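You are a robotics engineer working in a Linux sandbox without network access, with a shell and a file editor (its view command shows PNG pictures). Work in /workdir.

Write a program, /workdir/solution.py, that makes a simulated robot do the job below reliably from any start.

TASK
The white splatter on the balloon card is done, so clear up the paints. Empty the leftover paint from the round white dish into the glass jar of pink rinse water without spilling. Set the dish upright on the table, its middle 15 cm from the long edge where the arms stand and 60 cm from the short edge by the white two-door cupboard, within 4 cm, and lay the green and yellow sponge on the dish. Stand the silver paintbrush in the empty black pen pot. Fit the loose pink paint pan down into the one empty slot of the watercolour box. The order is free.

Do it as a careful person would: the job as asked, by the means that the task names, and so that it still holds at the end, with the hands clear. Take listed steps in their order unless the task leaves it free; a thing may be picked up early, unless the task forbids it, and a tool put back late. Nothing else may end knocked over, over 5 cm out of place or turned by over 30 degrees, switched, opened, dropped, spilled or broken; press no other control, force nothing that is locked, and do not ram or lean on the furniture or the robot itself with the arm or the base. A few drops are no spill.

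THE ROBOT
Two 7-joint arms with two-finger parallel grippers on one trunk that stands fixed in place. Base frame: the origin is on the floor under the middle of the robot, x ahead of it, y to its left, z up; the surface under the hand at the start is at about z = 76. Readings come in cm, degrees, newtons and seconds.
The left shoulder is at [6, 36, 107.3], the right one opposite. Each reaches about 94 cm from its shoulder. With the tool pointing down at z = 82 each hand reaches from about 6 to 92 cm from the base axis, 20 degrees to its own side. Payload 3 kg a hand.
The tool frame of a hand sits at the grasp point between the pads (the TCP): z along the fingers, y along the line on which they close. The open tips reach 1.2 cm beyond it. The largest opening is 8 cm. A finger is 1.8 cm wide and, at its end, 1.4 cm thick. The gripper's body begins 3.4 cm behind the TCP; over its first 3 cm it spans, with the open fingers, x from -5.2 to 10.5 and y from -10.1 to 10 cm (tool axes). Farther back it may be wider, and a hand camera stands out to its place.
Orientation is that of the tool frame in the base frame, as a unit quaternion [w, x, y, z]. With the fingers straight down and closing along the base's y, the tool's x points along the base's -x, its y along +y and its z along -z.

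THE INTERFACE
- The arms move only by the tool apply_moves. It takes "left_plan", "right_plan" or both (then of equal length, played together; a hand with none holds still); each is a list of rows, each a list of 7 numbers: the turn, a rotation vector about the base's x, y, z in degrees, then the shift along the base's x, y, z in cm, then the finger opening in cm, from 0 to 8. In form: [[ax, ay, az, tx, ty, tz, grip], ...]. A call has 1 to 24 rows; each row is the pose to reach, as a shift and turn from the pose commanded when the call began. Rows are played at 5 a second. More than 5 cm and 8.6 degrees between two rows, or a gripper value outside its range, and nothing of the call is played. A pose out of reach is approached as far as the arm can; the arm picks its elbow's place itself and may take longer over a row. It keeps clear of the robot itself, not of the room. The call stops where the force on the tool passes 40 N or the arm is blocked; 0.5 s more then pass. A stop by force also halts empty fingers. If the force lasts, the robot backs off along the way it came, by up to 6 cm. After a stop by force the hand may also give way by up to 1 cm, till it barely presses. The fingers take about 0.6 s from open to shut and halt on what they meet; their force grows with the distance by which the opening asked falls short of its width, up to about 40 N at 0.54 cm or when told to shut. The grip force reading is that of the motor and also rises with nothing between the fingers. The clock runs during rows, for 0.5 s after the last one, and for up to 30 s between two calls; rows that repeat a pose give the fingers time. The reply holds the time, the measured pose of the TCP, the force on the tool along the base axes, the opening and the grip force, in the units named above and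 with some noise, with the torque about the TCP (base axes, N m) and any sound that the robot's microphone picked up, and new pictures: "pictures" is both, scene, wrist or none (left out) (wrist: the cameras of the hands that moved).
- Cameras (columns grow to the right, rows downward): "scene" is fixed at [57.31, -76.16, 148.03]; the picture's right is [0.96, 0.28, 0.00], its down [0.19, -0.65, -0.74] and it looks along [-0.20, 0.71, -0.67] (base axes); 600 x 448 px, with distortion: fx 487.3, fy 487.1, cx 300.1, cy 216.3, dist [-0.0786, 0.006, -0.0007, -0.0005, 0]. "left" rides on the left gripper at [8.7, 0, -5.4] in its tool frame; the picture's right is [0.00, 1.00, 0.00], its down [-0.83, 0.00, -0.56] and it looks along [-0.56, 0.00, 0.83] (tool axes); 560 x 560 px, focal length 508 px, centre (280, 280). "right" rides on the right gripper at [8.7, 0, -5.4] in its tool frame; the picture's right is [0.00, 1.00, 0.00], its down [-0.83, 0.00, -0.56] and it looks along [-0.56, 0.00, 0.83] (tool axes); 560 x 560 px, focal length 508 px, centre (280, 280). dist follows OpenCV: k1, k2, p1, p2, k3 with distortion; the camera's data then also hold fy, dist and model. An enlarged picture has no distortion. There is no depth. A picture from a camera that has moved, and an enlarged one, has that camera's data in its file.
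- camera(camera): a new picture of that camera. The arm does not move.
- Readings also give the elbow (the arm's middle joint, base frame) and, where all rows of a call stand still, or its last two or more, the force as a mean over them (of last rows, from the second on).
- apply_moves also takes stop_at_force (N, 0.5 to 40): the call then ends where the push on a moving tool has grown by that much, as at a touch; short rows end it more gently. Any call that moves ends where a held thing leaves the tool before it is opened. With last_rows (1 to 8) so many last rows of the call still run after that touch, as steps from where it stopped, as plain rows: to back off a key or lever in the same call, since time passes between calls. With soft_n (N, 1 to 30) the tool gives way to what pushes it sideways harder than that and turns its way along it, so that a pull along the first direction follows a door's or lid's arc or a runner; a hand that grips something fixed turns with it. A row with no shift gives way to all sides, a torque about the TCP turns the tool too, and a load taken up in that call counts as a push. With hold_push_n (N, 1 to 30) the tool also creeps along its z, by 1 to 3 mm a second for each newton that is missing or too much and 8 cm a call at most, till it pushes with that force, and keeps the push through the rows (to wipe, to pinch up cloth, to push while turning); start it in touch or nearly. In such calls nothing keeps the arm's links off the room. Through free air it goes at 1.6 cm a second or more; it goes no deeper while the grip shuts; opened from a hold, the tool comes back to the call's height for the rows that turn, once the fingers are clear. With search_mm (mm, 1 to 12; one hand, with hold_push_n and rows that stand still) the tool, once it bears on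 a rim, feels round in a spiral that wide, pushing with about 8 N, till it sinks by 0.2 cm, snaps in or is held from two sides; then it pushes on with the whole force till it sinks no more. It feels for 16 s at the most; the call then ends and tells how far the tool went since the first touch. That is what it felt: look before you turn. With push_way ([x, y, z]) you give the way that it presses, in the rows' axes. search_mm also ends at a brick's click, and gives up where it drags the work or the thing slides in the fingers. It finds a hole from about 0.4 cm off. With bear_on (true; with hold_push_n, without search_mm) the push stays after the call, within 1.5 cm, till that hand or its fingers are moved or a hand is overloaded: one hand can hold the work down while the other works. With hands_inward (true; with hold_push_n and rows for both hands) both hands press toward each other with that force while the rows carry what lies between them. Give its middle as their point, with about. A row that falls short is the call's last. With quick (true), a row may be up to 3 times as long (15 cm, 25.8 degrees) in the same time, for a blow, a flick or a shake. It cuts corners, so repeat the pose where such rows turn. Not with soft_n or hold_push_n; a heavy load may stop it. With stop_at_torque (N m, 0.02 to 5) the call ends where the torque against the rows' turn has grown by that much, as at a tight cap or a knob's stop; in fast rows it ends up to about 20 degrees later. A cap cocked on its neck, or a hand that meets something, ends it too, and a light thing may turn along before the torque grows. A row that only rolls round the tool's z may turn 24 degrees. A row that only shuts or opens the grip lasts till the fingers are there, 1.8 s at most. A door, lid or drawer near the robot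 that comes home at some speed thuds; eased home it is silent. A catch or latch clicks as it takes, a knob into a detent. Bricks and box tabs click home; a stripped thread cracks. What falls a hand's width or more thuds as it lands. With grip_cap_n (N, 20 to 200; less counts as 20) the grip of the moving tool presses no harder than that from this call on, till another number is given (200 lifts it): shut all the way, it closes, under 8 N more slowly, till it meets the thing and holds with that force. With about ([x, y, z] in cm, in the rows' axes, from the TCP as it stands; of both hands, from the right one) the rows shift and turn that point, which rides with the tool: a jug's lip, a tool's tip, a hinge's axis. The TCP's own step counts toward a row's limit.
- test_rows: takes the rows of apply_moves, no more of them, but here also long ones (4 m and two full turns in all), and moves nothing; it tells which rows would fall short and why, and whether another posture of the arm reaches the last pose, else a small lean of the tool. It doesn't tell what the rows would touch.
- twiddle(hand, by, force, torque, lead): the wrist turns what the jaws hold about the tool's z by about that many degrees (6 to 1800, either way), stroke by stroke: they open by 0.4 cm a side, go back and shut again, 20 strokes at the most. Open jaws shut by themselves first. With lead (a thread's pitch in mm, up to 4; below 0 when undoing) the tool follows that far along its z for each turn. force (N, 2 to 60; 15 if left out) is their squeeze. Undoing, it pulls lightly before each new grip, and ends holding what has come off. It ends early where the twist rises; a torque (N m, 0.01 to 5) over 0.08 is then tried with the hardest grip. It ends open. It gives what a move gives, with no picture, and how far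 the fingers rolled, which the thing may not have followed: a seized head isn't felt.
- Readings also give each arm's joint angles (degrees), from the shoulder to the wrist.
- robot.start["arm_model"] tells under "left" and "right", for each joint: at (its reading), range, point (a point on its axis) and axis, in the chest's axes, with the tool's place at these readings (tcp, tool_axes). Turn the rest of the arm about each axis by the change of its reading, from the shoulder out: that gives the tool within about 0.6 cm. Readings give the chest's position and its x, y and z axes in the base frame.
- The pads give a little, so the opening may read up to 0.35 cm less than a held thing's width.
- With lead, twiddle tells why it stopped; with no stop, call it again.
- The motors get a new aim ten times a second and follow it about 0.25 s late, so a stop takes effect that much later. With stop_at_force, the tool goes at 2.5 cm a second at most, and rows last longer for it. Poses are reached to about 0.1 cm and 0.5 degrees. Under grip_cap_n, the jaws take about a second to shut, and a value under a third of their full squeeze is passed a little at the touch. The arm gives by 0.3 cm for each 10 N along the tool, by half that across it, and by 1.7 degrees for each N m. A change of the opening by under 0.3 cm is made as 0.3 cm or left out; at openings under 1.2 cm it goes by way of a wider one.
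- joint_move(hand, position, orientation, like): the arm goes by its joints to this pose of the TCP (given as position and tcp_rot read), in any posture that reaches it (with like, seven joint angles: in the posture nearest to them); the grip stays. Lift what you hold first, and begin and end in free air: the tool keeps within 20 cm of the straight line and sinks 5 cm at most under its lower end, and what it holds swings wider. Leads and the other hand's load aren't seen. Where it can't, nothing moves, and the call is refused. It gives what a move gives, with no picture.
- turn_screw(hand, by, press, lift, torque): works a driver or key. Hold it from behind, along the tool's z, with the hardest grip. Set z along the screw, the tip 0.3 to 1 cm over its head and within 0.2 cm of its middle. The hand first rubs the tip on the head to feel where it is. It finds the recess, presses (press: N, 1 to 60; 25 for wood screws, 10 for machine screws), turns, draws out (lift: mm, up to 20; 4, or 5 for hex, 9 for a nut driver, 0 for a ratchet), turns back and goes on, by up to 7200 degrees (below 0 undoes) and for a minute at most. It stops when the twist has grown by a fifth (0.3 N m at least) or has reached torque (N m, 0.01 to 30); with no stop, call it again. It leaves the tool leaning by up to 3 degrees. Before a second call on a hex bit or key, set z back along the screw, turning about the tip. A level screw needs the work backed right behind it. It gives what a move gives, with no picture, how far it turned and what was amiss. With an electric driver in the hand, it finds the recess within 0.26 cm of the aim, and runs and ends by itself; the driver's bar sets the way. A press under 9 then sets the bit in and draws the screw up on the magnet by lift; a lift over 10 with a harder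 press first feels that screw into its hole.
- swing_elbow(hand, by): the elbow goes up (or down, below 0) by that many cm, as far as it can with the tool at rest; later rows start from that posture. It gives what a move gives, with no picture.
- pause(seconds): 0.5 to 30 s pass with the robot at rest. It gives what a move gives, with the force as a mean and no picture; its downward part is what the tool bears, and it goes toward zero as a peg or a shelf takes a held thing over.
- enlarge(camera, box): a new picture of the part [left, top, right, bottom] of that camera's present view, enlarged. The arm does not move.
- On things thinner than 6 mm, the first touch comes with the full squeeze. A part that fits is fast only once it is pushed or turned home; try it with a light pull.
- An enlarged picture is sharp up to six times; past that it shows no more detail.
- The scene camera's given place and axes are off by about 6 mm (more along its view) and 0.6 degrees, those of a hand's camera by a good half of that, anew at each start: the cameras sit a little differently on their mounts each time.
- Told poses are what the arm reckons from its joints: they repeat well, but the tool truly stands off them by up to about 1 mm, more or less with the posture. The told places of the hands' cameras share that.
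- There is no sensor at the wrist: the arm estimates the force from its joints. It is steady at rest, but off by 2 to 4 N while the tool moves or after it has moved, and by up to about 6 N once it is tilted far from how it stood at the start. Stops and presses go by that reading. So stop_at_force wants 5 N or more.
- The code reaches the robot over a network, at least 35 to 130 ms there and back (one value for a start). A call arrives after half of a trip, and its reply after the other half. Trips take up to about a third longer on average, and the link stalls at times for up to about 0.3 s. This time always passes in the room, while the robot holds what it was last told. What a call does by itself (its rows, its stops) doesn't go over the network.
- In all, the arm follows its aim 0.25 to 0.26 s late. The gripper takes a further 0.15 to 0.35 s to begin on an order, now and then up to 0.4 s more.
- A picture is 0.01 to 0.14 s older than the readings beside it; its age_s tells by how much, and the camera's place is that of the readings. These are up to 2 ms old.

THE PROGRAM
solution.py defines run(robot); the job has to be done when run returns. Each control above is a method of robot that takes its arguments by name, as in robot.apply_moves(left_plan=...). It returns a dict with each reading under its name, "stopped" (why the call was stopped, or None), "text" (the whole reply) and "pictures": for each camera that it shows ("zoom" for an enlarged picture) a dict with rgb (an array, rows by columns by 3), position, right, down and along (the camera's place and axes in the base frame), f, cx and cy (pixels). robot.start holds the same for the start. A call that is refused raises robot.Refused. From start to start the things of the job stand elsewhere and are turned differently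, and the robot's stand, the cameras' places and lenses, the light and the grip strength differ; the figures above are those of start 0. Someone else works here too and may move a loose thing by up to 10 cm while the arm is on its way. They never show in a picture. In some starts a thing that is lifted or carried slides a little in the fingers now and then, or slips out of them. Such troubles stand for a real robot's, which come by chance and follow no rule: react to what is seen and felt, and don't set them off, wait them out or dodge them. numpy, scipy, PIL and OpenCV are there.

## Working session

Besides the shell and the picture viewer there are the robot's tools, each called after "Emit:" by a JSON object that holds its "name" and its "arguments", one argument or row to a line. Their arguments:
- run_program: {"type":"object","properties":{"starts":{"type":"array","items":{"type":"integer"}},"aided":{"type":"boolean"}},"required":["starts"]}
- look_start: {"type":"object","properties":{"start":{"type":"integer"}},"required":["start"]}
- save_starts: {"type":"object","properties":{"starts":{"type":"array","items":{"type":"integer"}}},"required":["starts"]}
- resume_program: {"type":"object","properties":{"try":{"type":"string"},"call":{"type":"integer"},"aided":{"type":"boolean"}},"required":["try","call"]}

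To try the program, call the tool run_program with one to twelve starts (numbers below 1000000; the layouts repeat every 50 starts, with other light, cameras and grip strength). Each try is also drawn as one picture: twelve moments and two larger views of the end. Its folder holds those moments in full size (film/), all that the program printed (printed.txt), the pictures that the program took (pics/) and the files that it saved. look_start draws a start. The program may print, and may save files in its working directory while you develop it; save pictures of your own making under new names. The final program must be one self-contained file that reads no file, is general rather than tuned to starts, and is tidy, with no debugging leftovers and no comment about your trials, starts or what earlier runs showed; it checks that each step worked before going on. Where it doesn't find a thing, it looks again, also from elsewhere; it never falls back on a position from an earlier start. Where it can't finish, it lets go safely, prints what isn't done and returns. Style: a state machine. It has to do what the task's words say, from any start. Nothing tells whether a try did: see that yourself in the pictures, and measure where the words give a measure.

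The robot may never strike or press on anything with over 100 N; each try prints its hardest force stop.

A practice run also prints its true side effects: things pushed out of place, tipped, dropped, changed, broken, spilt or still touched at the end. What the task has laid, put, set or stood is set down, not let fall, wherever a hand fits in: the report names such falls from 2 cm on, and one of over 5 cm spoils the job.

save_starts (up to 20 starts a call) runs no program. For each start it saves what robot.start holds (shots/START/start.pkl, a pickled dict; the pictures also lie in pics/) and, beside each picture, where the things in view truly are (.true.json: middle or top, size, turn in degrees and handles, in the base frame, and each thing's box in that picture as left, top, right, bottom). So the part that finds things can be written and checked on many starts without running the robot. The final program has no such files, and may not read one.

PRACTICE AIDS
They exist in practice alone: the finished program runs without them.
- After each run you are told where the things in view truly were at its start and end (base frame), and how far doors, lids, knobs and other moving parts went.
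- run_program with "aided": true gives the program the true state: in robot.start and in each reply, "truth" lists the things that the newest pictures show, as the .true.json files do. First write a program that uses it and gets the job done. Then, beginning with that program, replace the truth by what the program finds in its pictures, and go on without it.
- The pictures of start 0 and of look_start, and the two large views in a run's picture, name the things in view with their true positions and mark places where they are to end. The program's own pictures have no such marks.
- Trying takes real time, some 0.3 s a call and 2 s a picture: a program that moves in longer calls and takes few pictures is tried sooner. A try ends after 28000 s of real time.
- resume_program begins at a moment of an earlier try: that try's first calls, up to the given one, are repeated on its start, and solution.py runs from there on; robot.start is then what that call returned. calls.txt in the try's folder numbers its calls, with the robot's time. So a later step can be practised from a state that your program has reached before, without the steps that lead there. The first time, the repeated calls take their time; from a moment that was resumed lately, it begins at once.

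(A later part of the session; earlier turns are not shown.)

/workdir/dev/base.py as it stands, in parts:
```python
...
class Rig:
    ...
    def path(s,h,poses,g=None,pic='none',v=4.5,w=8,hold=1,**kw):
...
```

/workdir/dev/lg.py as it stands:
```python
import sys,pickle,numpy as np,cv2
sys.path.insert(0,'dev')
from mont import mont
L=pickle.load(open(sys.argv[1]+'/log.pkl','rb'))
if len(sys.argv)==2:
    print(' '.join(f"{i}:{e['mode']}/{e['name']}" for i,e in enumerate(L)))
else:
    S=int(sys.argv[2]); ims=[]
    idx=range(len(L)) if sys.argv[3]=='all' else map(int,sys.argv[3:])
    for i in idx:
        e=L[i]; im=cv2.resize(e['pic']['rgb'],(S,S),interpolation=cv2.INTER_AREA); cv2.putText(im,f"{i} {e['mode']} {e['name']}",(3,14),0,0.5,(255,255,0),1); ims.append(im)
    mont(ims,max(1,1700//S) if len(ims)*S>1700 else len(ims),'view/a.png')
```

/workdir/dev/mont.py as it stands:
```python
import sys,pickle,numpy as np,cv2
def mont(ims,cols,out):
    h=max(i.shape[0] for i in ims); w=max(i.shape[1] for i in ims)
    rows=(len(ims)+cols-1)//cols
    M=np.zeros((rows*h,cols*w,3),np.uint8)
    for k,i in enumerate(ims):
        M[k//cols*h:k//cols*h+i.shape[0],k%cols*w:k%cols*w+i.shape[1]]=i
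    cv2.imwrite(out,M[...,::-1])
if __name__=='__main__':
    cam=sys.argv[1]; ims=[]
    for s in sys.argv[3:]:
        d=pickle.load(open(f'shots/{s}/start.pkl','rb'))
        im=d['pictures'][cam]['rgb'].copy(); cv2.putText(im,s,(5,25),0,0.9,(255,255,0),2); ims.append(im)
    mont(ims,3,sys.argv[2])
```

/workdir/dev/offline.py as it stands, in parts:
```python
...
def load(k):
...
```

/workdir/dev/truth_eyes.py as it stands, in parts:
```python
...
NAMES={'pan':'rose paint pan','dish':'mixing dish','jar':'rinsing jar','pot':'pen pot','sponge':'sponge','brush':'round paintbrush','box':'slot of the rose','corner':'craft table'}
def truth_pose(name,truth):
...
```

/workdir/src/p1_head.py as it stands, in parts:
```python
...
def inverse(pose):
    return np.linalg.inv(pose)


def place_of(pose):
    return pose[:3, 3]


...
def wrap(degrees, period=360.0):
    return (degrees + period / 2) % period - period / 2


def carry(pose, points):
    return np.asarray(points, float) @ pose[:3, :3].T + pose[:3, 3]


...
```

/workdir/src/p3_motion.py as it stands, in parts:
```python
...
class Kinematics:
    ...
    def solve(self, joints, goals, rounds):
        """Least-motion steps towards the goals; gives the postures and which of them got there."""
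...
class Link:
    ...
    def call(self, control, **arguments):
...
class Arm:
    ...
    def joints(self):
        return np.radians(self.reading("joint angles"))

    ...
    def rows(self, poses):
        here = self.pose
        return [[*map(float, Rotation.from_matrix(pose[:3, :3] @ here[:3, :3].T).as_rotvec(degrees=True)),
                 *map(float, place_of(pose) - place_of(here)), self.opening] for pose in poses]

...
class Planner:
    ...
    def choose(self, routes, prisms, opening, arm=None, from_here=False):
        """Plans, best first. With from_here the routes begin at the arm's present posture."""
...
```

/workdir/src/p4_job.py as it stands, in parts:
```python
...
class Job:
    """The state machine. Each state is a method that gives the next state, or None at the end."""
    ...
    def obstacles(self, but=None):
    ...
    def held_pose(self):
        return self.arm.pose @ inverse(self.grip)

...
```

Emit:
{"name": "run_program", "arguments": {
  "starts": [3,5,6,7,8,9,10,11],
  "aided": true
}}

```text
start 3: the program ran to its end; ended at 393 s after 250 calls; force stops 0; side effects: none; picture: runs/015_start3/film.png
truly, at the start (base frame, cm): rose paint pan middle [43.5, -18.4, 76.6], turned -131.0 degrees; slot of the rose pan in the watercolour box top [73.6, -5.0, 76.8], turned -60.0 degrees; mixing dish middle [38.5, 0.1, 77.4], turned 134.0 degrees; rinsing jar middle [36.0, 30.1, 81.0], turned -95.0 degrees; craft table top [62.0, -20.0, 76.0], turned -90.0 degrees; round paintbrush middle [62.6, -20.2, 77.7], turned 90.0 degrees; sponge middle [33.0, -17.2, 77.6]; pen pot middle [62.3, 24.6, 80.9], turned -99.0 degrees; cobalt paint pan middle [55.4, 9.9, 77.3], turned -60.0 degrees; ochre paint pan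 middle [51.7, 7.8, 77.3], turned -60.0 degrees; olive paint pan middle [59.0, 12.0, 77.3], turned -60.0 degrees; crimson paint pan middle [62.7, 14.0, 77.3], turned -60.0 degrees; violet paint pan middle [58.1, 5.1, 77.4], turned -60.0 degrees; rust paint pan middle [54.4, 3.0, 77.4], turned -60.0 degrees; pine paint pan middle [61.7, 7.2, 77.4], turned -60.0 degrees; balloon card middle [59.6, -18.8, 76.0], turned -90.0 degrees
truly, at the end (base frame, cm): rinsing jar middle [36.0, 30.1, 81.0], turned -95.0 degrees; round paintbrush middle [61.7, 27.1, 85.3], turned 101.0 degrees; pen pot top [62.3, 24.6, 76.4], turned -99.0 degrees; sponge middle [33.0, 5.0, 80.4]; clear yay stamp middle [55.6, -76.8, 76.4], turned -94.0 degrees; clear smile stamp middle [55.2, -81.6, 76.4], turned -94.0 degrees; clear stamp sheet middle [60.0, -79.5, 76.2], turned -94.0 degrees; clear party stamp middle [59.8, -81.9, 76.4], turned -94.0 degrees
@19:take_pan @30:fit_pan pan: the pan cannot be brought there in this grip
@31:recover @41:take_pan @56:fit_pan pan: the pan cannot be brought there in this grip
@57:recover @67:take_pan @82:fit_pan pan: the pan cannot be brought there in this grip
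@83:recover @93:take_pan @109:fit_pan pan: the pan cannot be brought there in this grip
@110:recover @120:take_pan @135:fit_pan pan: the pan cannot be brought there in this grip
@136:recover @146:take_dish @160:pour @182:set_dish @194:take_sponge @205:lay_sponge @219:take_brush @231:stand_brush @246:inspect @246:finish Not done: fit the pink pan into its slot
calls 250 wall 352 cpu 11

start 5: the program ran to its end; ended at 267 s after 158 calls; force stops 0; side effects: none; picture: runs/015_start5/film.png
truly, at the start (base frame, cm): rose paint pan middle [32.0, -19.9, 76.6], turned 44.0 degrees; slot of the rose pan in the watercolour box top [73.6, -5.0, 76.8], turned -60.0 degrees; mixing dish middle [34.7, 1.4, 77.4], turned 61.0 degrees; rinsing jar middle [24.5, 26.1, 81.0], turned 150.0 degrees; craft table top [62.0, -20.0, 76.0], turned -90.0 degrees; round paintbrush middle [62.6, -20.2, 77.7], turned 90.0 degrees; pen pot top [40.8, 30.5, 76.4], turned -10.0 degrees; sponge middle [22.2, -10.8, 77.6]; white paint pan middle [62.6, -11.3, 77.4], turned -60.0 degrees; balloon card middle [59.6, -18.8, 76.0], turned -90.0 degrees; purple paint pan middle [66.2, -9.2, 77.4], turned -60.0 degrees; black paint pan middle [59.8, -6.5, 77.4], turned -60.0 degrees; indigo paint pan middle [63.5, -4.4, 77.4], turned -60.0 degrees; sky blue paint pan middle [69.9, -7.1, 77.4], turned -60.0 degrees; sepia paint pan middle [57.1, -1.7, 77.4], turned -60.0 degrees; pen pot middle [40.8, 30.5, 80.9], turned -10.0 degrees
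truly, at the end (base frame, cm): rose paint pan middle [73.4, -5.0, 77.4], turned -61.0 degrees; slot of the rose pan in the watercolour box top [73.5, -5.0, 76.8], turned -61.0 degrees; mixing dish middle [33.1, 5.0, 77.4], turned 41.0 degrees; rinsing jar middle [24.5, 26.1, 81.0], turned 150.0 degrees; craft table top [62.0, -20.0, 76.0], turned -90.0 degrees; round paintbrush middle [40.5, 32.6, 85.3], turned 100.0 degrees; pen pot top [40.9, 30.1, 76.4], turned -10.0 degrees; sponge middle [33.1, 5.1, 80.4]; happy birthday stamp middle [52.5, -67.0, 77.4], turned -86.0 degrees; clear yay stamp middle [55.6, -76.8, 76.4], turned -94.0 degrees; clear smile stamp middle [55.2, -81.6, 76.4], turned -94.0 degrees; clear for you stamp middle [60.2, -77.1, 76.4], turned -94.0 degrees; clear stamp sheet middle [60.0, -79.5, 76.2], turned -94.0 degrees; clear party stamp middle [59.8, -81.9, 76.4], turned -94.0 degrees
@19:take_pan @33:fit_pan @49:take_dish @63:pour @85:set_dish @97:take_sponge @113:lay_sponge @127:take_brush @139:stand_brush @154:inspect @154:finish calls 158 wall 399 cpu 8

start 6: the program ran to its end; ended at 248 s after 155 calls; force stops 0; side effects: none; picture: runs/015_start6/film.png
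truly, at the start (base frame, cm): rose paint pan middle [25.0, -36.6, 76.6], turned -136.0 degrees; slot of the rose pan in the watercolour box top [73.6, -10.0, 76.8], turned -60.0 degrees; mixing dish middle [31.9, 1.9, 77.4], turned -131.0 degrees; rinsing jar middle [51.8, 20.6, 81.0], turned -155.0 degrees; craft table top [62.0, -25.0, 76.0], turned -90.0 degrees; round paintbrush middle [62.6, -25.1, 77.7], turned 90.0 degrees; pen pot top [25.4, 23.7, 76.4], turned -5.0 degrees; sponge middle [24.2, -18.1, 77.6]; crimson paint pan middle [62.7, 9.1, 77.3], turned -60.0 degrees; olive paint pan middle [59.0, 7.0, 77.3], turned -60.0 degrees; cobalt paint pan middle [55.4, 4.9, 77.3], turned -60.0 degrees; ochre paint pan middle [51.7, 2.8, 77.3], turned -60.0 degrees; orange paint pan middle [65.4, 4.3, 77.3], turned -60.0 degrees; pine paint pan middle [61.7, 2.2, 77.4], turned -60.0 degrees; balloon card middle [59.6, -23.8, 76.0], turned -90.0 degrees; violet paint pan middle [58.1, 0.1, 77.4], turned -60.0 degrees
truly, at the end (base frame, cm): rose paint pan middle [73.5, -10.0, 77.4], turned 120.0 degrees; slot of the rose pan in the watercolour box top [73.5, -10.0, 76.8], turned -60.0 degrees; mixing dish middle [33.0, 0.0, 77.4], turned -131.0 degrees; rinsing jar middle [51.8, 20.6, 81.0], turned -155.0 degrees; craft table top [62.0, -25.0, 76.0], turned -90.0 degrees; round paintbrush middle [24.3, 26.1, 85.3], turned 117.0 degrees; pen pot top [25.4, 23.7, 76.4], turned -5.0 degrees; sponge middle [33.0, -0.1, 80.4]; happy birthday stamp middle [52.5, -72.0, 77.4], turned -86.0 degrees; clear yay stamp middle [55.6, -81.8, 76.4], turned -94.0 degrees; clear smile stamp middle [55.2, -86.6, 76.4], turned -94.0 degrees; clear for you stamp middle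 [60.2, -82.1, 76.4], turned -94.0 degrees; clear stamp sheet middle [60.0, -84.5, 76.2], turned -94.0 degrees; pink craft mat middle [60.5, -69.4, 76.1], turned -90.0 degrees; clear party stamp middle [59.8, -86.9, 76.4], turned -94.0 degrees
truly, parts that move: water mister trigger turns from 0 (shut) to 20 (open) degrees: -0 at the start, -0 to -0 on the way, -0 at the end
@19:take_pan @31:fit_pan @47:take_dish @62:pour @84:set_dish @96:take_sponge @107:lay_sponge @121:take_brush @136:stand_brush @151:inspect @151:finish calls 155 wall 312 cpu 6

start 7: the program ran to its end; ended at 246 s after 154 calls; force stops 0; side effects: none; picture: runs/015_start7/film.png
truly, at the start (base frame, cm): rose paint pan middle [48.6, -43.2, 76.6], turned 14.0 degrees; slot of the rose pan in the watercolour box top [73.5, -10.0, 76.8], turned -60.0 degrees; mixing dish middle [38.2, -1.9, 77.4], turned 114.0 degrees; rinsing jar middle [25.1, 11.8, 81.0], turned -88.0 degrees; craft table top [62.0, -25.0, 76.0], turned -90.0 degrees; round paintbrush middle [62.6, -25.2, 77.7], turned 90.0 degrees; pen pot top [61.7, 19.7, 76.4], turned 102.0 degrees; sponge middle [41.8, -23.0, 77.6]; balloon card middle [59.6, -23.8, 76.0], turned -90.0 degrees; white paint pan middle [62.6, -16.3, 77.4], turned -60.0 degrees; pen pot middle [61.7, 19.7, 80.9], turned 102.0 degrees; olive paint pan middle [59.0, 7.0, 77.3], turned -60.0 degrees; black paint pan middle [59.8, -11.5, 77.4], turned -60.0 degrees; crimson paint pan middle [62.7, 9.0, 77.3], turned -60.0 degrees; cobalt paint pan middle [55.4, 4.9, 77.3], turned -60.0 degrees; purple paint pan middle [66.2, -14.2, 77.4], turned -60.0 degrees
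truly, at the end (base frame, cm): rose paint pan middle [73.4, -10.0, 77.4], turned 120.0 degrees; slot of the rose pan in the watercolour box top [73.4, -10.0, 76.8], turned -60.0 degrees; mixing dish middle [33.0, -0.2, 77.4], turned 114.0 degrees; rinsing jar middle [25.1, 11.8, 81.0], turned -88.0 degrees; craft table top [62.0, -25.0, 76.0], turned -90.0 degrees; round paintbrush middle [61.1, 22.2, 85.2], turned 102.0 degrees; sponge middle [33.0, -0.2, 80.4]; happy birthday stamp middle [52.5, -72.0, 77.4], turned -86.0 degrees; clear yay stamp middle [55.6, -81.8, 76.4], turned -94.0 degrees; clear smile stamp middle [55.2, -86.6, 76.4], turned -94.0 degrees; thank you stamp middle [58.5, -72.5, 77.4], turned -96.0 degrees; clear for you stamp middle [60.2, -82.1, 76.4], turned -94.0 degrees; clear stamp sheet middle [60.0, -84.5, 76.2], turned -94.0 degrees; pink craft mat middle [60.5, -69.4, 76.1], turned -90.0 degrees
truly, parts that move: tags drawer slides from 0 (shut) to 105 (open) mm: 0 at the start, 0 to 0 on the way, 0 at the end
@19:take_pan @31:fit_pan @47:take_dish @61:pour @83:set_dish @95:take_sponge @106:lay_sponge @120:take_brush @135:stand_brush @150:inspect @150:finish calls 154 wall 318 cpu 6

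start 8: the program ran to its end; ended at 238 s after 152 calls; force stops 0; side effects: none; picture: runs/015_start8/film.png
truly, at the start (base frame, cm): rose paint pan middle [49.4, -28.7, 76.6], turned 5.0 degrees; slot of the rose pan in the watercolour box top [78.6, -5.0, 76.8], turned -60.0 degrees; mixing dish middle [35.8, 0.4, 77.4], turned -128.0 degrees; rinsing jar middle [40.4, 35.8, 81.0], turned 34.0 degrees; craft table top [67.0, -20.0, 76.0], turned -90.0 degrees; round paintbrush middle [67.6, -20.2, 77.7], turned 90.0 degrees; pen pot top [66.2, 25.4, 76.4], turned -40.0 degrees; sponge middle [27.9, -17.7, 77.6]; pen pot middle [66.2, 25.4, 80.9], turned -40.0 degrees
truly, at the end (base frame, cm): mixing dish middle [38.1, 5.1, 77.4], turned -152.0 degrees; rinsing jar middle [40.4, 35.8, 81.0], turned 34.0 degrees; round paintbrush middle [65.8, 28.0, 85.3], turned 99.0 degrees; pen pot top [66.2, 25.4, 76.4], turned -40.0 degrees; sponge middle [38.1, 5.1, 80.4]; clear smile stamp middle [60.2, -81.6, 76.4], turned -94.0 degrees
@19:take_pan @30:fit_pan @46:take_dish @60:pour @82:set_dish    held dish off [ 0.05 -0.11 -0.29] tilt 3 exp 0 gap 0.28
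@95:take_sponge @106:lay_sponge @120:take_brush @132:stand_brush @147:inspect @147:finish calls 152 wall 291 cpu 6

start 9: the program ran to its end; ended at 468 s after 277 calls; force stops 0; side effects: none; picture: runs/015_start9/film.png
truly, at the start (base frame, cm): rose paint pan middle [36.2, -32.8, 76.6], turned -112.0 degrees; slot of the rose pan in the watercolour box top [73.6, 0.0, 76.8], turned -60.0 degrees; mixing dish middle [23.1, -0.6, 77.4], turned -84.0 degrees; rinsing jar middle [22.8, 30.4, 81.0], turned -38.0 degrees; craft table top [62.0, -15.0, 76.0], turned -90.0 degrees; round paintbrush middle [62.6, -15.1, 77.7], turned 90.0 degrees; sponge middle [31.1, -17.5, 77.6]; balloon card middle [59.6, -13.8, 76.0], turned -90.0 degrees; white paint pan middle [62.6, -6.3, 77.4], turned -60.0 degrees; crimson paint pan middle [62.7, 19.1, 77.3], turned -60.0 degrees; olive paint pan middle [59.0, 17.0, 77.3], turned -60.0 degrees; cobalt paint pan middle [55.4, 14.9, 77.3], turned -60.0 degrees; black paint pan middle [59.8, -1.5, 77.4], turned -60.0 degrees; ochre paint pan middle [51.7, 12.8, 77.3], turned -60.0 degrees; purple paint pan middle [66.2, -4.2, 77.4], turned -60.0 degrees; orange paint pan middle [65.4, 14.3, 77.3], turned -60.0 degrees
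truly, at the end (base frame, cm): rose paint pan middle [73.5, 0.1, 77.4], turned -60.0 degrees; slot of the rose pan in the watercolour box top [73.5, 0.0, 76.8], turned -60.0 degrees; mixing dish middle [32.9, 10.2, 77.4], turned -127.0 degrees; rinsing jar middle [22.8, 30.4, 81.0], turned -38.0 degrees; craft table top [62.0, -15.0, 76.0], turned -90.0 degrees; round paintbrush middle [34.2, 40.9, 85.3], turned 140.0 degrees; pen pot top [36.2, 39.2, 76.4], turned -176.0 degrees; sponge middle [33.0, 10.1, 80.4]; happy birthday stamp middle [52.5, -62.0, 77.4], turned -86.0 degrees; clear smile stamp middle [55.2, -76.6, 76.4], turned -94.0 degrees; clear yay stamp middle [55.6, -71.8, 76.4], turned -94.0 degrees; stamp press lid middle [57.4, -91.2, 77.7], turned to -0.2 degrees (shut 0.0, open 178.0); clear stamp sheet middle [60.0, -74.5, 76.2], turned -94.0 degrees; thank you stamp middle [58.5, -62.5, 77.4], turned -96.0 degrees
truly, parts that move: stamp press lid turns from 0 (shut) to 178 (open) degrees: -0.2 at the start, -0.2 to -0.2 on the way, -0.2 at the end
@19:take_pan    refused joint_move left [ 30. -30.  91.] [  70.   33.    2.  101.  -37.   35. -102.] joint_move was refused: it found no way there; nothing moved
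   refused joint_move left [ 30. -30.  91.] [  70.   33.    2.  101.  -37.   35. -102.] joint_move was refused: it found no way there; nothing moved
   refused joint_move left [ 30. -30.  91.] [  70.   33.    2.  101.  -37.   35. -102.] joint_move was refused: it found no way there; nothing moved
@37:fit_pan @53:take_dish @67:pour pour: the dish cannot be brought there in this grip
@68:recover @79:take_dish @96:pour pour: the dish cannot be brought there in this grip
@97:recover @108:take_dish @124:pour pour: the dish cannot be brought there in this grip
@125:recover @136:take_dish @152:pour pour: the dish cannot be brought there in this grip
@153:recover @164:take_dish    held dish off [-0.28 -0.12 -0.72] tilt 2 exp 0 gap 0.41
@181:pour @203:set_dish @215:take_sponge @228:lay_sponge @243:take_brush @255:stand_brush @270:inspect @270:finish calls 274 wall 452 cpu 15

start 10: the program ran to its end; ended at 239 s after 151 calls; force stops 0; side effects: none; picture: runs/015_start10/film.png
truly, at the start (base frame, cm): rose paint pan middle [40.1, 9.1, 76.6], turned 109.0 degrees; slot of the rose pan in the watercolour box top [73.6, 0.0, 76.8], turned -60.0 degrees; mixing dish middle [26.4, 4.8, 77.4], turned 166.0 degrees; rinsing jar middle [32.1, 35.1, 81.0], turned 167.0 degrees; craft table top [62.0, -15.0, 76.0], turned -90.0 degrees; round paintbrush middle [62.6, -15.2, 77.7], turned 90.0 degrees; sponge middle [25.6, -12.7, 77.6]; pen pot middle [43.9, 29.2, 80.9], turned -113.0 degrees
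truly, at the end (base frame, cm): rose paint pan middle [73.5, 0.0, 77.4], turned 120.0 degrees; mixing dish middle [33.0, 10.0, 77.4], turned 166.0 degrees; rinsing jar middle [32.1, 35.1, 81.0], turned 167.0 degrees; round paintbrush middle [43.6, 31.8, 85.3], turned 96.0 degrees; pen pot top [43.9, 29.2, 76.4], turned -113.0 degrees; sponge middle [33.0, 10.0, 80.4]; clear smile stamp middle [55.2, -76.6, 76.4], turned -94.0 degrees; stamp press lid middle [57.4, -91.2, 77.7], turned to -0.2 degrees (shut 0.0, open 178.0); clear stamp sheet middle [60.0, -74.5, 76.2], turned -94.0 degrees; thank you stamp middle [58.5, -62.5, 77.4], turned -96.0 degrees; clear for you stamp middle [60.2, -72.1, 76.4], turned -94.0 degrees
truly, parts that move: stamp press lid turns from 0 (shut) to 178 (open) degrees: -0.2 at the start, -0.2 to -0.2 on the way, -0.2 at the end
@19:take_pan @30:fit_pan @46:take_dish @60:pour @82:set_dish @94:take_sponge @105:lay_sponge @119:take_brush @131:stand_brush @146:inspect @146:finish calls 151 wall 292 cpu 7

start 11: the program ran to its end; ended at 307 s after 190 calls; force stops 0; side effects: none; picture: runs/015_start11/film.png
truly, at the start (base frame, cm): rose paint pan middle [47.2, -18.3, 76.6], turned 49.0 degrees; slot of the rose pan in the watercolour box top [73.6, 0.0, 76.8], turned -60.0 degrees; mixing dish middle [33.9, 10.4, 77.4], turned -95.0 degrees; rinsing jar middle [36.6, 46.3, 81.0], turned 7.0 degrees; craft table top [62.0, -15.0, 76.0], turned -90.0 degrees; round paintbrush middle [62.6, -15.2, 77.7], turned 90.0 degrees; sponge middle [36.6, -12.4, 77.6]; balloon card middle [59.6, -13.8, 76.0], turned -90.0 degrees; white paint pan middle [62.6, -6.3, 77.4], turned -60.0 degrees; black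 paint pan middle [59.8, -1.5, 77.4], turned -60.0 degrees; purple paint pan middle [66.2, -4.2, 77.4], turned -60.0 degrees; indigo paint pan middle [63.5, 0.6, 77.4], turned -60.0 degrees; sepia paint pan middle [57.1, 3.3, 77.4], turned -60.0 degrees; sky blue paint pan middle [69.9, -2.1, 77.4], turned -60.0 degrees; large wash brush middle [76.3, 56.6, 86.3], turned -74.0 degrees; navy paint pan middle [60.8, 5.3, 77.4], turned -60.0 degrees
truly, at the end (base frame, cm): rose paint pan middle [73.5, 0.0, 77.4], turned 119.0 degrees; slot of the rose pan in the watercolour box top [73.5, 0.0, 76.8], turned -60.0 degrees; mixing dish middle [33.1, 10.0, 77.4], turned -88.0 degrees; rinsing jar middle [36.6, 46.3, 81.0], turned 7.0 degrees; craft table top [62.0, -15.0, 76.0], turned -90.0 degrees; round paintbrush middle [34.2, 33.2, 85.3], turned 121.0 degrees; pen pot top [35.5, 31.0, 76.4], turned 45.0 degrees; sponge middle [33.1, 10.0, 80.4]; happy birthday stamp middle [52.5, -62.0, 77.4], turned -86.0 degrees; clear smile stamp middle [55.2, -76.6, 76.4], turned -94.0 degrees; clear party stamp middle [59.8, -76.9, 76.4], turned -94.0 degrees; stamp press lid middle [57.4, -91.2, 77.7], turned to -0.2 degrees (shut 0.0, open 178.0); clear stamp sheet middle [60.0, -74.5, 76.2], turned -94.0 degrees; thank you stamp middle [58.5, -62.5, 77.4], turned -96.0 degrees; clear for you stamp middle [60.2, -72.1, 76.4], turned -94.0 degrees
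truly, parts that move: water mister trigger turns from 0 (shut) to 20 (open) degrees: -0 at the start, -0 to -0 on the way, -0 at the end; stamp press lid turns from 0 (shut) to 178 (open) degrees: -0.2 at the start, -0.2 to -0.2 on the way, -0.2 at the end
@19:take_pan @30:fit_pan pan: the pan cannot be brought there in this grip
@31:recover @41:take_pan    CHANGED pan by 6.4 since t 76.2 dist then 16 now 6 t 78.5 find pan
@66:fit_pan @82:take_dish @94:pour @116:set_dish @129:take_sponge @142:lay_sponge @156:take_brush @171:stand_brush @186:inspect @186:finish calls 190 wall 282 cpu 10
```

```bash
cd /workdir; cat > dev/res1.py <<'E'
import pickle,json
def run(robot):
    np.set_printoptions(precision=1,suppress=True,linewidth=200)
    k,name=(3,'pan') if robot.start['left_finger_gap']>3 else (9,'dish')
    st=pickle.load(open(f'/workdir/shots/{k}/start.pkl','rb')); robot.start.setdefault('arm_model',st['arm_model'])
    j=Job(robot); L=pickle.load(open(f'/workdir/runs/015_start{k}/log.pkl','rb'))
    for e in L[:5]:
        for n in NAMES:
            p=truth_pose(n,e['truth'])
            if p is not None: j.places[n]=p
    e=[e for e in L if e['mode']=='held' and e['name']==name][0]
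    j.arm=j.arms[e['arm']]; j.arm.opening=0; j.held=name; j.grip=inverse(e['near'])@e['tool']
    if name=='dish': j.done.add('pan')
    print(j.arm.name,j.arm.pose,np.degrees(j.arm.joints))
    routes=list((j.pan_routes if name=='pan' else j.pour_routes)(j.held_pose(),j.grip))
    routes=[r._replace(poses=[j.arm.pose,*r.poses]) for r in routes]
    plans=j.planner.choose(routes,j.obstacles(name),j.arm.gap,j.arm,True); print(len(routes),[round(p.cost,1) for p in plans])
    for p in plans[:3]:
        print(np.array([place_of(x) for x in p.route.poses]).tolist().__repr__()[:0]); q=j.arm.joints[None]
        for x in p.route.poses:
            q=j.arm.kinematics.solve(q,x[None],30)[0]; print(place_of(x),np.degrees(q[0]))
        print(j.link.call('test_rows',**{j.arm.name+'_plan':j.arm.rows(p.route.poses[1:])})['text'])
E
(cat src/p1_head.py src/p3_motion.py src/p4_job.py dev/truth_eyes.py dev/res1.py) > solution.py
```

```text
(no output)
```

Emit:
{"name": "resume_program", "arguments": {
  "try": "015_start3",
  "call": 30
}}

```text
start 3: the program ran to its end; ended at 43 s after 1 calls; force stops 0; side effects: pan rose is still touched; picture: runs/016_start3/film.png
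truly, at the start (base frame, cm): rose paint pan middle [43.5, -18.4, 76.6], turned -131.0 degrees; slot of the rose pan in the watercolour box top [73.6, -5.0, 76.8], turned -60.0 degrees; mixing dish middle [38.5, 0.1, 77.4], turned 134.0 degrees; rinsing jar middle [36.0, 30.1, 81.0], turned -95.0 degrees; craft table top [62.0, -20.0, 76.0], turned -90.0 degrees; round paintbrush middle [62.6, -20.2, 77.7], turned 90.0 degrees; sponge middle [33.0, -17.2, 77.6]; pen pot middle [62.3, 24.6, 80.9], turned -99.0 degrees; cobalt paint pan middle [55.4, 9.9, 77.3], turned -60.0 degrees; ochre paint pan middle [51.7, 7.8, 77.3], turned -60.0 degrees; olive paint pan middle [59.0, 12.0, 77.3], turned -60.0 degrees; crimson paint pan middle [62.7, 14.0, 77.3], turned -60.0 degrees; violet paint pan middle [58.1, 5.1, 77.4], turned -60.0 degrees; rust paint pan middle [54.4, 3.0, 77.4], turned -60.0 degrees; pine paint pan middle [61.7, 7.2, 77.4], turned -60.0 degrees; balloon card middle [59.6, -18.8, 76.0], turned -90.0 degrees
truly, at the end (base frame, cm): rose paint pan middle [43.5, -18.4, 79.5], turned -131.0 degrees; slot of the rose pan in the watercolour box top [73.6, -5.0, 76.8], turned -60.0 degrees; rinsing jar middle [36.0, 30.1, 81.0], turned -95.0 degrees; sponge middle [33.0, -17.2, 77.6]; black paint pan middle [59.8, -6.5, 77.4], turned -60.0 degrees; white paint pan middle [62.6, -11.3, 77.4], turned -60.0 degrees; sepia paint pan middle [57.1, -1.7, 77.4], turned -60.0 degrees; rust paint pan middle [54.4, 3.0, 77.4], turned -60.0 degrees; indigo paint pan middle [63.5, -4.4, 77.4], turned -60.0 degrees; purple paint pan middle [66.2, -9.2, 77.4], turned -60.0 degrees; navy paint pan middle [60.8, 0.3, 77.4], turned -60.0 degrees; watercolour box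 middle [62.3, 1.2, 77.0], turned -60.0 degrees; ochre paint pan middle [51.7, 7.8, 77.3], turned -60.0 degrees; violet paint pan middle [58.1, 5.1, 77.4], turned -60.0 degrees; mint paint pan middle [67.2, -2.3, 77.4], turned -60.0 degrees; sky blue paint pan middle [69.9, -7.1, 77.4], turned -60.0 degrees
truly, parts that move: tape drawer slides from 0 (shut) to 105 (open) mm: 0 at the start, 0 to 0 on the way, 0 at the end
right [[ -0.7   0.7  -0.3  43.8]
 [  0.6   0.8   0.3 -18.6]
 [  0.4  -0.   -0.9  81. ]
 [  0.    0.    0.    1. ]] [ 10.   15.6   9.2 143.   30.7  38.6  33.1]
2 [np.float64(3.1)]

[ 43.8 -18.6  81. ] [ 10.   15.6   9.2 143.   30.8  38.7  33. ]
[ 43.8 -18.6  92. ] [ 10.1  -1.    7.6 143.3  26.1  54.2  40.1]
[ 52.5 -14.8  92. ] [ 14.6  18.7  12.9 114.9 -10.9  71.2  -9.2]
[ 61.3 -10.9  92. ] [ 12.6  21.7  17.8 114.8 -42.4  49.6 -67.6]
[70.  -7.1 92. ] [ -11.3   35.6   36.2  108.1  -40.3   21.7 -159.7]
[73.3 -5.2 92. ] [  -7.8   41.2   35.4   98.7  -39.9   26.  -161.2]
[73.3 -5.2 79.5] [  -0.3   53.7   25.1   93.7  -48.1   16.3 -154.7]
[70.4 -6.8 86.8] [  -6.8   41.3   30.6  105.7  -45.3   17.8 -155.9]
right hand would fall short: row 4, 5, 6, 7 (row 4: joint 7 at its end (1 is at the shoulder); short by 0.3 cm and 7.0 degrees; another posture of the arm reaches the last pose)
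```

Emit:
{"name": "resume_program", "arguments": {
  "try": "015_start9",
  "call": 67
}}

```text
start 9: the program ran to its end; ended at 106 s after 1 calls; force stops 0; side effects: mixing dish is still touched; picture: runs/017_start9/film.png
truly, at the start (base frame, cm): rose paint pan middle [36.2, -32.8, 76.6], turned -112.0 degrees; slot of the rose pan in the watercolour box top [73.6, 0.0, 76.8], turned -60.0 degrees; mixing dish middle [23.1, -0.6, 77.4], turned -84.0 degrees; rinsing jar middle [22.8, 30.4, 81.0], turned -38.0 degrees; craft table top [62.0, -15.0, 76.0], turned -90.0 degrees; round paintbrush middle [62.6, -15.1, 77.7], turned 90.0 degrees; sponge middle [31.1, -17.5, 77.6]; balloon card middle [59.6, -13.8, 76.0], turned -90.0 degrees; white paint pan middle [62.6, -6.3, 77.4], turned -60.0 degrees; crimson paint pan middle [62.7, 19.1, 77.3], turned -60.0 degrees; olive paint pan middle [59.0, 17.0, 77.3], turned -60.0 degrees; cobalt paint pan middle [55.4, 14.9, 77.3], turned -60.0 degrees; black paint pan middle [59.8, -1.5, 77.4], turned -60.0 degrees; ochre paint pan middle [51.7, 12.8, 77.3], turned -60.0 degrees; purple paint pan middle [66.2, -4.2, 77.4], turned -60.0 degrees; orange paint pan middle [65.4, 14.3, 77.3], turned -60.0 degrees
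truly, at the end (base frame, cm): rose paint pan middle [73.5, 0.1, 77.4], turned -61.0 degrees; slot of the rose pan in the watercolour box top [73.5, 0.0, 76.8], turned -60.0 degrees; mixing dish middle [23.1, -0.6, 80.2], turned -85.0 degrees; rinsing jar middle [22.8, 30.4, 81.0], turned -38.0 degrees; craft table top [62.0, -15.0, 76.0], turned -90.0 degrees; round paintbrush middle [62.5, -15.2, 77.7], turned 91.0 degrees; ochre paint pan middle [51.7, 12.8, 77.3], turned -60.0 degrees; rust paint pan middle [54.4, 8.0, 77.4], turned -60.0 degrees; sepia paint pan middle [57.1, 3.3, 77.4], turned -60.0 degrees; black paint pan middle [59.8, -1.5, 77.4], turned -60.0 degrees; cobalt paint pan middle [55.3, 14.9, 77.3], turned -60.0 degrees; violet paint pan middle [58.0, 10.1, 77.4], turned -60.0 degrees; balloon card middle [59.5, -13.8, 76.0], turned -90.0 degrees; navy paint pan middle [60.7, 5.3, 77.4], turned -60.0 degrees; white paint pan middle [62.5, -6.3, 77.4], turned -60.0 degrees; watercolour box middle [62.3, 6.2, 77.0], turned -60.0 degrees
truly, parts that move: stamp press lid turns from 0 (shut) to 178 (open) degrees: -0.2 at the start, -0.2 to -0.2 on the way, -0.2 at the end
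right [[-0.5 -0.8 -0.4 26.5]
 [-0.9  0.4  0.3 -2.6]
 [-0.   0.4 -0.9 81.5]
 [ 0.   0.   0.   1. ]] [ 19.5  11.8  33.7 152.5  48.8  26.5 -52.5]
2 [np.float64(2.7)]

[26.5 -2.6 81.5] [ 19.5  11.8  33.8 152.5  49.1  26.4 -52.6]
[26.5 -2.6 91.8] [ 17.4  -9.9  34.2 153.7  46.6  46.4 -44.7]
[41.  -4.1 91.9] [ 10.4  12.3  32.4 126.8  -6.6  62.5 -62.2]
[55.5 -5.6 91.9] [  7.7  19.6  28.8 119.4 -38.7  48.6 -97.3]
[70.  -7.1 92. ] [ -11.9   35.9   36.8  108.1  -41.2   21.9 -159.2]
[73.3 -5.2 92. ] [  -8.4   41.5   36.1   98.7  -40.8   26.2 -160.7]
[73.3 -5.2 79.5] [  -0.8   53.9   25.6   93.6  -49.1   16.5 -154.2]
[70.4 -6.8 86.8] [  -7.4   41.5   31.2  105.6  -46.2   18.  -155.3]
every row is in reach
```

```bash
cd /workdir; python3 dev/lg.py runs/015_start5; python3 dev/lg.py runs/015_start5 240 all
```

```text
0:scan/None 1:scan/None 2:scan/None 3:scan/None 4:scan/None 5:find/pan 6:find/pan 7:held/pan 8:find/box 9:panslot/pan 10:panslot/pan 11:seated/pan 12:find/dish 13:find/dish 14:held/dish 15:find/jar 16:held/dish 17:find/jar 18:find/jar 19:find/jar 20:find/jar 21:find/jar 22:find/jar 23:held/dish 24:held/dish 25:release/dish 26:find/dish 27:find/sponge 28:find/sponge 29:held/sponge 30:find/dish 31:held/sponge 32:release/sponge 33:laid/sponge 34:find/brush 35:find/brush 36:held/brush 37:find/pot 38:held/brush 39:release/brush 40:stood/brush
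```

View /workdir/view/a.png

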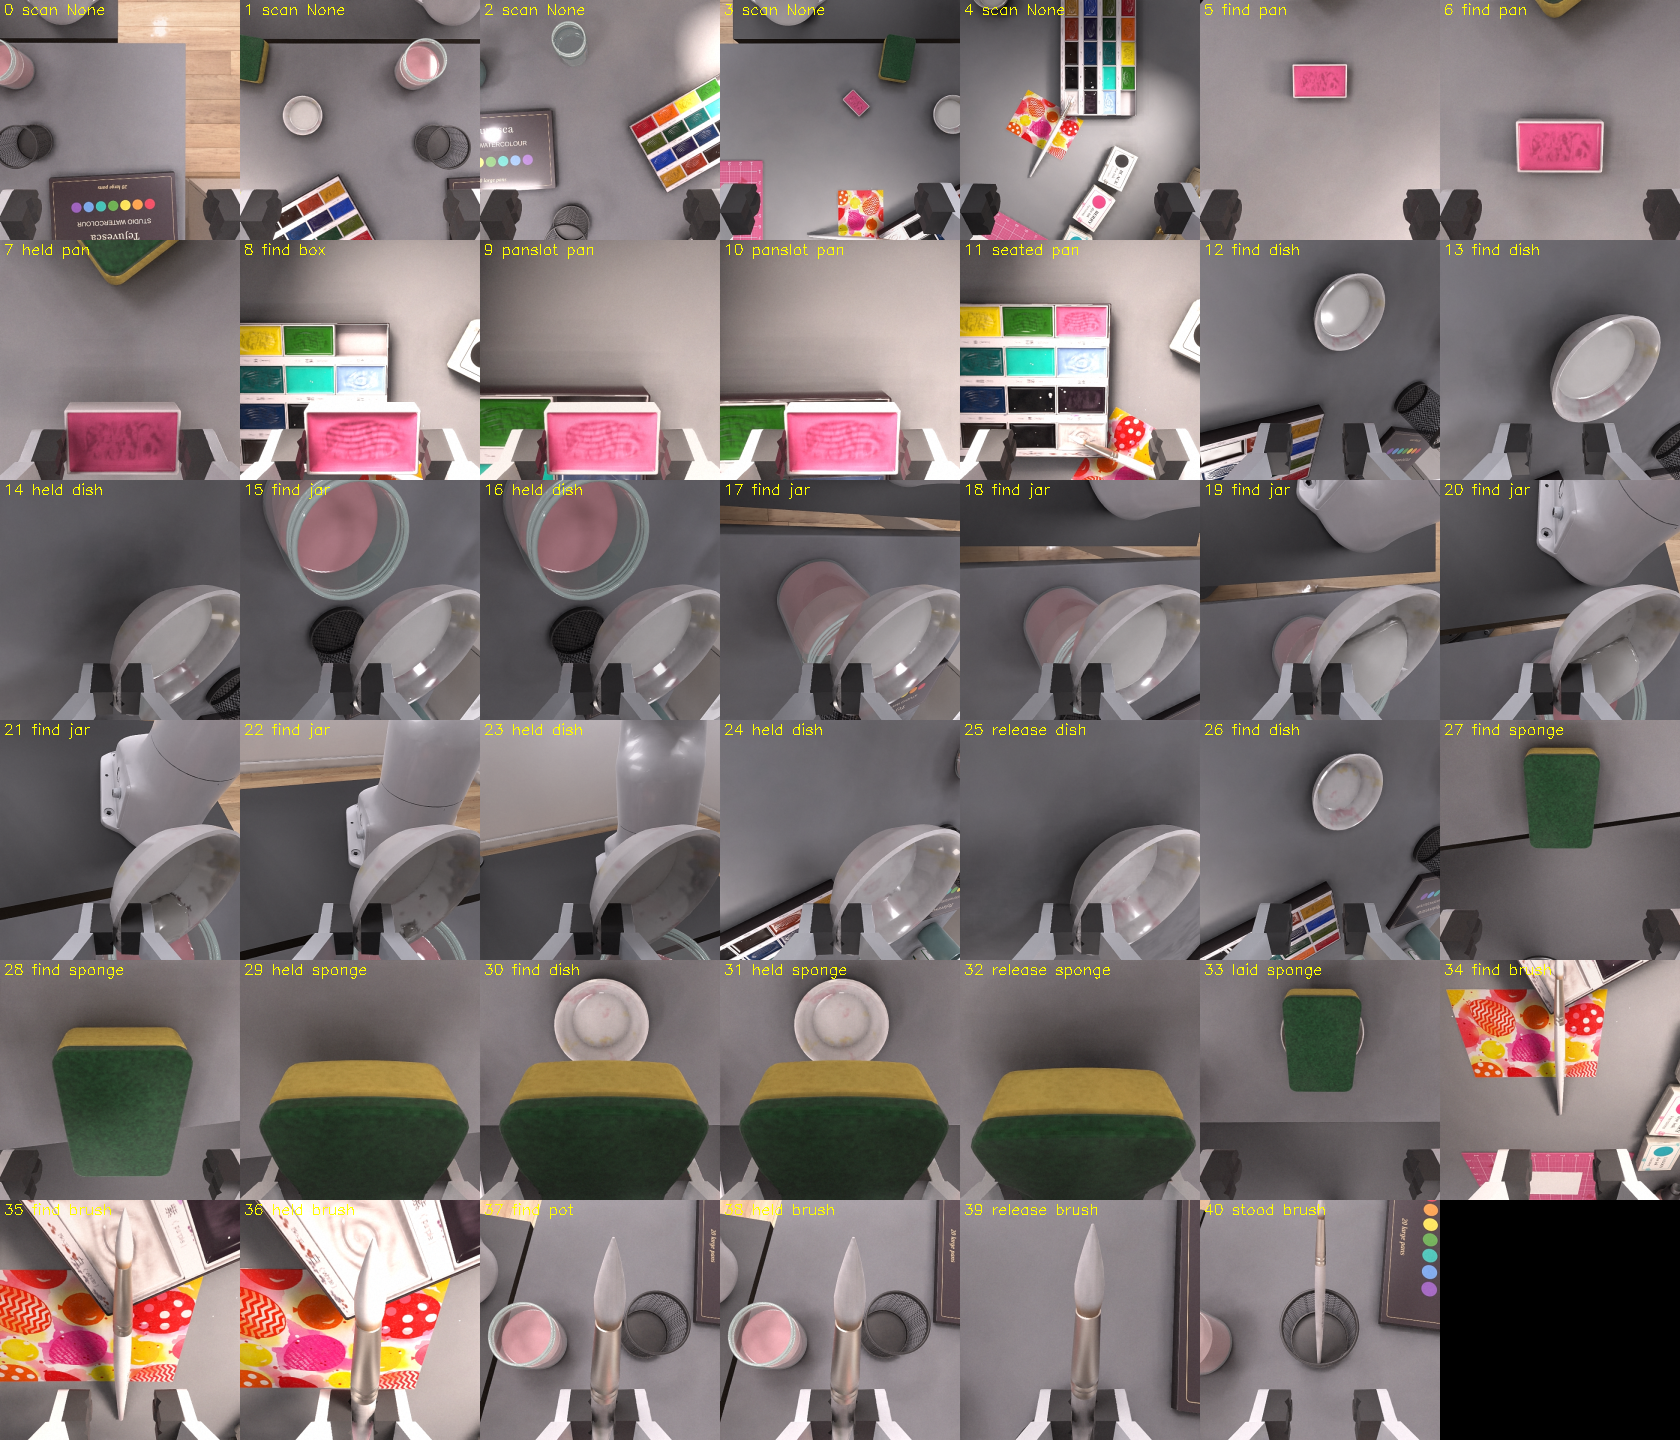

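```bash
cd /workdir; cat > dev/data.py <<'E'
import sys,pickle,glob,numpy as np,cv2
sys.path.insert(0,'/workdir/dev')
from mont import mont
def source(*files): return ''.join(open('/workdir/'+f).read()+'\n' for f in files)
def logs(pattern='*'):
    for f in sorted(glob.glob(f'/workdir/runs/{pattern}/log.pkl')): yield f.split('/')[-2],pickle.load(open(f,'rb'))
E
cat > /tmp/t.py <<'E'
import sys; sys.path.insert(0,'/workdir/dev')
from data import *
exec(source('src/p1_head.py','src/p3_motion.py','dev/truth_eyes.py'))
np.set_printoptions(precision=2,suppress=True,linewidth=220)
def proj(p,P):
    d=np.asarray(P,float)-p['position']; z=d@p['along']; return np.stack([p['cx']+p['f']*(d@p['right'])/z,p['cy']+p['f']*(d@p['down'])/z],-1)
acc={}; pal=[]
for r,L in logs():
    G={}
    for e in L:
        im=e['pic']['rgb'].astype(np.float32)
        if e['arm'] not in G:
            px=im[::4,::4].reshape(-1,3); px=px[(px.min(1)>50)&(px.max(1)<235)]; c=np.median(px/px.mean(1,keepdims=True),0); G[e['arm']]=1/c; print(r,e['arm'],c,np.median(px))
        if e['mode'] not in('scan','find','seated'): continue
        im=cv2.GaussianBlur(im*G[e['arm']].astype(np.float32),(0,0),2); hsv=cv2.cvtColor(im/255,cv2.COLOR_RGB2HSV)
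        def get(P):
            u=proj(e['pic'],P).round().astype(int)
            return u if 10<u[0]<550 and 10<u[1]<400 else None
        for n,off in(('pan',(0,0,1)),('jar',(0,0,3)),('sponge',(0,0,3.2)),('dish',(0,0,1)),('pot',(0,0,.3))):
            p=truth_pose(n,e['truth'])
            if p is None or (e['held'] and e['held'][0]==n) or (e['mode']=='find' and e['name']!=n): continue
            u=get(carry(p,off))
            if u is not None: acc.setdefault(n,[]).append([*hsv[u[1],u[0]],hsv[u[1],u[0],2]/np.median(hsv[...,2])])
        p=truth_pose('box',e['truth'])
        if p is not None and e['mode']=='scan':
            row=[]
            for i in range(4):
                for k in range(5):
                    u=get(carry(p,(-4.22*i,5.51*k,0))); row.append(im[u[1],u[0]] if u is not None else [np.nan]*3)
            pal.append(row)
for n,a in acc.items():
    a=np.array(a); 
    if n in('pan','jar'): a[:,0]=wrap(a[:,0])
    print(n,len(a)); print(np.percentile(a,[0,5,25,50,75,95,100],axis=0).T)
print(np.nanmedian(pal,0).round().reshape(4,5,3).astype(int).tolist())
E
python3 /tmp/t.py
```

```text
012_start0 left [1.   0.98 1.02] 136.0
012_start0 right [1.04 0.99 0.97] 148.0
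013_start0 left [1.01 0.98 1.02] 133.0
013_start0 right [1.03 0.98 0.99] 125.0
013_start1 left [1.   0.98 1.02] 125.0
013_start1 right [1.01 0.99 1.  ] 129.0
013_start2 left [1.02 0.99 1.  ] 113.0
013_start2 right [0.99 1.   1.01] 135.0
013_start4 left [1.03 0.99 0.97] 131.0
013_start4 right [1. 1. 1.] 115.0
015_start10 left [1.04 0.97 1.  ] 122.0
015_start10 right [1.02 0.98 1.  ] 128.0
015_start11 left [0.98 0.99 1.04] 109.0
015_start11 right [1. 1. 1.] 105.0
015_start3 left [0.97 0.99 1.04] 144.0
015_start3 right [0.98 0.99 1.04] 121.0
015_start5 left [1.04 0.97 0.99] 130.0
015_start5 right [1.01 0.98 1.01] 119.0
015_start6 left [0.94 0.98 1.08] 130.0
015_start6 right [1.02 0.97 1.01] 108.0
015_start7 left [0.98 0.98 1.05] 118.0
015_start7 right [1.03 0.98 0.99] 107.0
015_start8 left [1.09 0.99 0.92] 133.0
015_start8 right [1.07 0.98 0.95] 153.0
015_start9 left [0.99 0.98 1.04] 143.0
015_start9 right [0.97 0.98 1.06] 131.0
jar 65
[[-153.73   -5.25   -3.96   -2.35    7.99  103.91  160.99]
 [   0.03    0.04    0.15    0.25    0.26    0.27    0.29]
 [   0.42    0.55    0.66    0.71    0.8     0.97    1.08]
 [   1.07    1.18    1.3     1.41    1.53    1.92    2.16]]
pot 38
[[ 20.19  22.59  28.14  35.48  64.71 345.5  357.55]
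 [  0.01   0.01   0.02   0.03   0.06   0.07   0.08]
 [  0.21   0.22   0.24   0.29   0.31   0.4    0.47]
 [  0.46   0.49   0.53   0.58   0.64   0.89   1.  ]]
dish 84
[[ 31.04  38.79  51.59  61.56  76.48 109.12 204.88]
 [  0.01   0.02   0.03   0.04   0.05   0.05   0.09]
 [  0.57   0.61   0.68   0.76   0.82   1.     1.02]
 [  1.02   1.37   1.58   1.66   1.74   2.01   2.51]]
sponge 39
[[120.82 128.16 130.02 132.01 134.32 135.8  136.26]
 [  0.32   0.36   0.38   0.44   0.45   0.46   0.47]
 [  0.22   0.24   0.29   0.31   0.34   0.36   0.37]
 [  0.51   0.55   0.62   0.69   0.75   0.87   0.94]]
pan 63
[[-36.34 -24.46 -20.23 -19.41 -18.44 -16.62 -16.16]
 [  0.42   0.48   0.56   0.59   0.61   0.62   0.62]
 [  0.46   0.55   0.63   0.74   0.86   0.95   1.  ]
 [  0.9    1.25   1.35   1.44   1.53   1.61   2.05]]
[[[245, 248, 240], [82, 148, 63], [217, 193, 34], [172, 75, 20], [125, 28, 35]], [[226, 247, 247], [54, 244, 217], [39, 93, 91], [33, 52, 38], [59, 64, 31]], [[72, 59, 70], [34, 34, 34], [31, 46, 75], [40, 34, 57], [38, 52, 115]], [[221, 216, 205], [30, 27, 27], [39, 26, 23], [116, 49, 35], [143, 97, 36]]]
```

```bash
cd /workdir; cat > /tmp/t2.py <<'E'
import sys; sys.path.insert(0,'/workdir/dev')
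from data import *
exec(source('src/p1_head.py','src/p3_motion.py','dev/truth_eyes.py'))
def proj(p,P):
    d=np.asarray(P,float)-p['position']; z=d@p['along']; return np.stack([p['cx']+p['f']*(d@p['right'])/z,p['cy']+p['f']*(d@p['down'])/z],-1)
ims=[]
for r,L in logs('013_start4'):
    for e in L:
        if e['name']=='brush' and e['mode'] in('find','held'):
            p=truth_pose('brush',e['truth'])
            if p is None or abs(p[2,0])>.5: continue
            s,t=np.meshgrid(np.arange(-1.5,23,1/64),np.arange(-1.25,1.25,1/64))
            u=proj(e['pic'],carry(p,np.stack([s,t,0*s],-1))).astype(np.float32)
            im=cv2.remap(e['pic']['rgb'],u,None,cv2.INTER_CUBIC)
            for k in range(0,23): cv2.line(im,(int((k+1.5)*64),0),(int((k+1.5)*64),10),(255,255,0)); cv2.putText(im,str(k),(int((k+1.5)*64),22),0,.4,(255,255,0))
            ims.append(im)
mont(ims[:7],1,'/workdir/view/b.png')
E
python3 /tmp/t2.py
```

```text
(no output)
```

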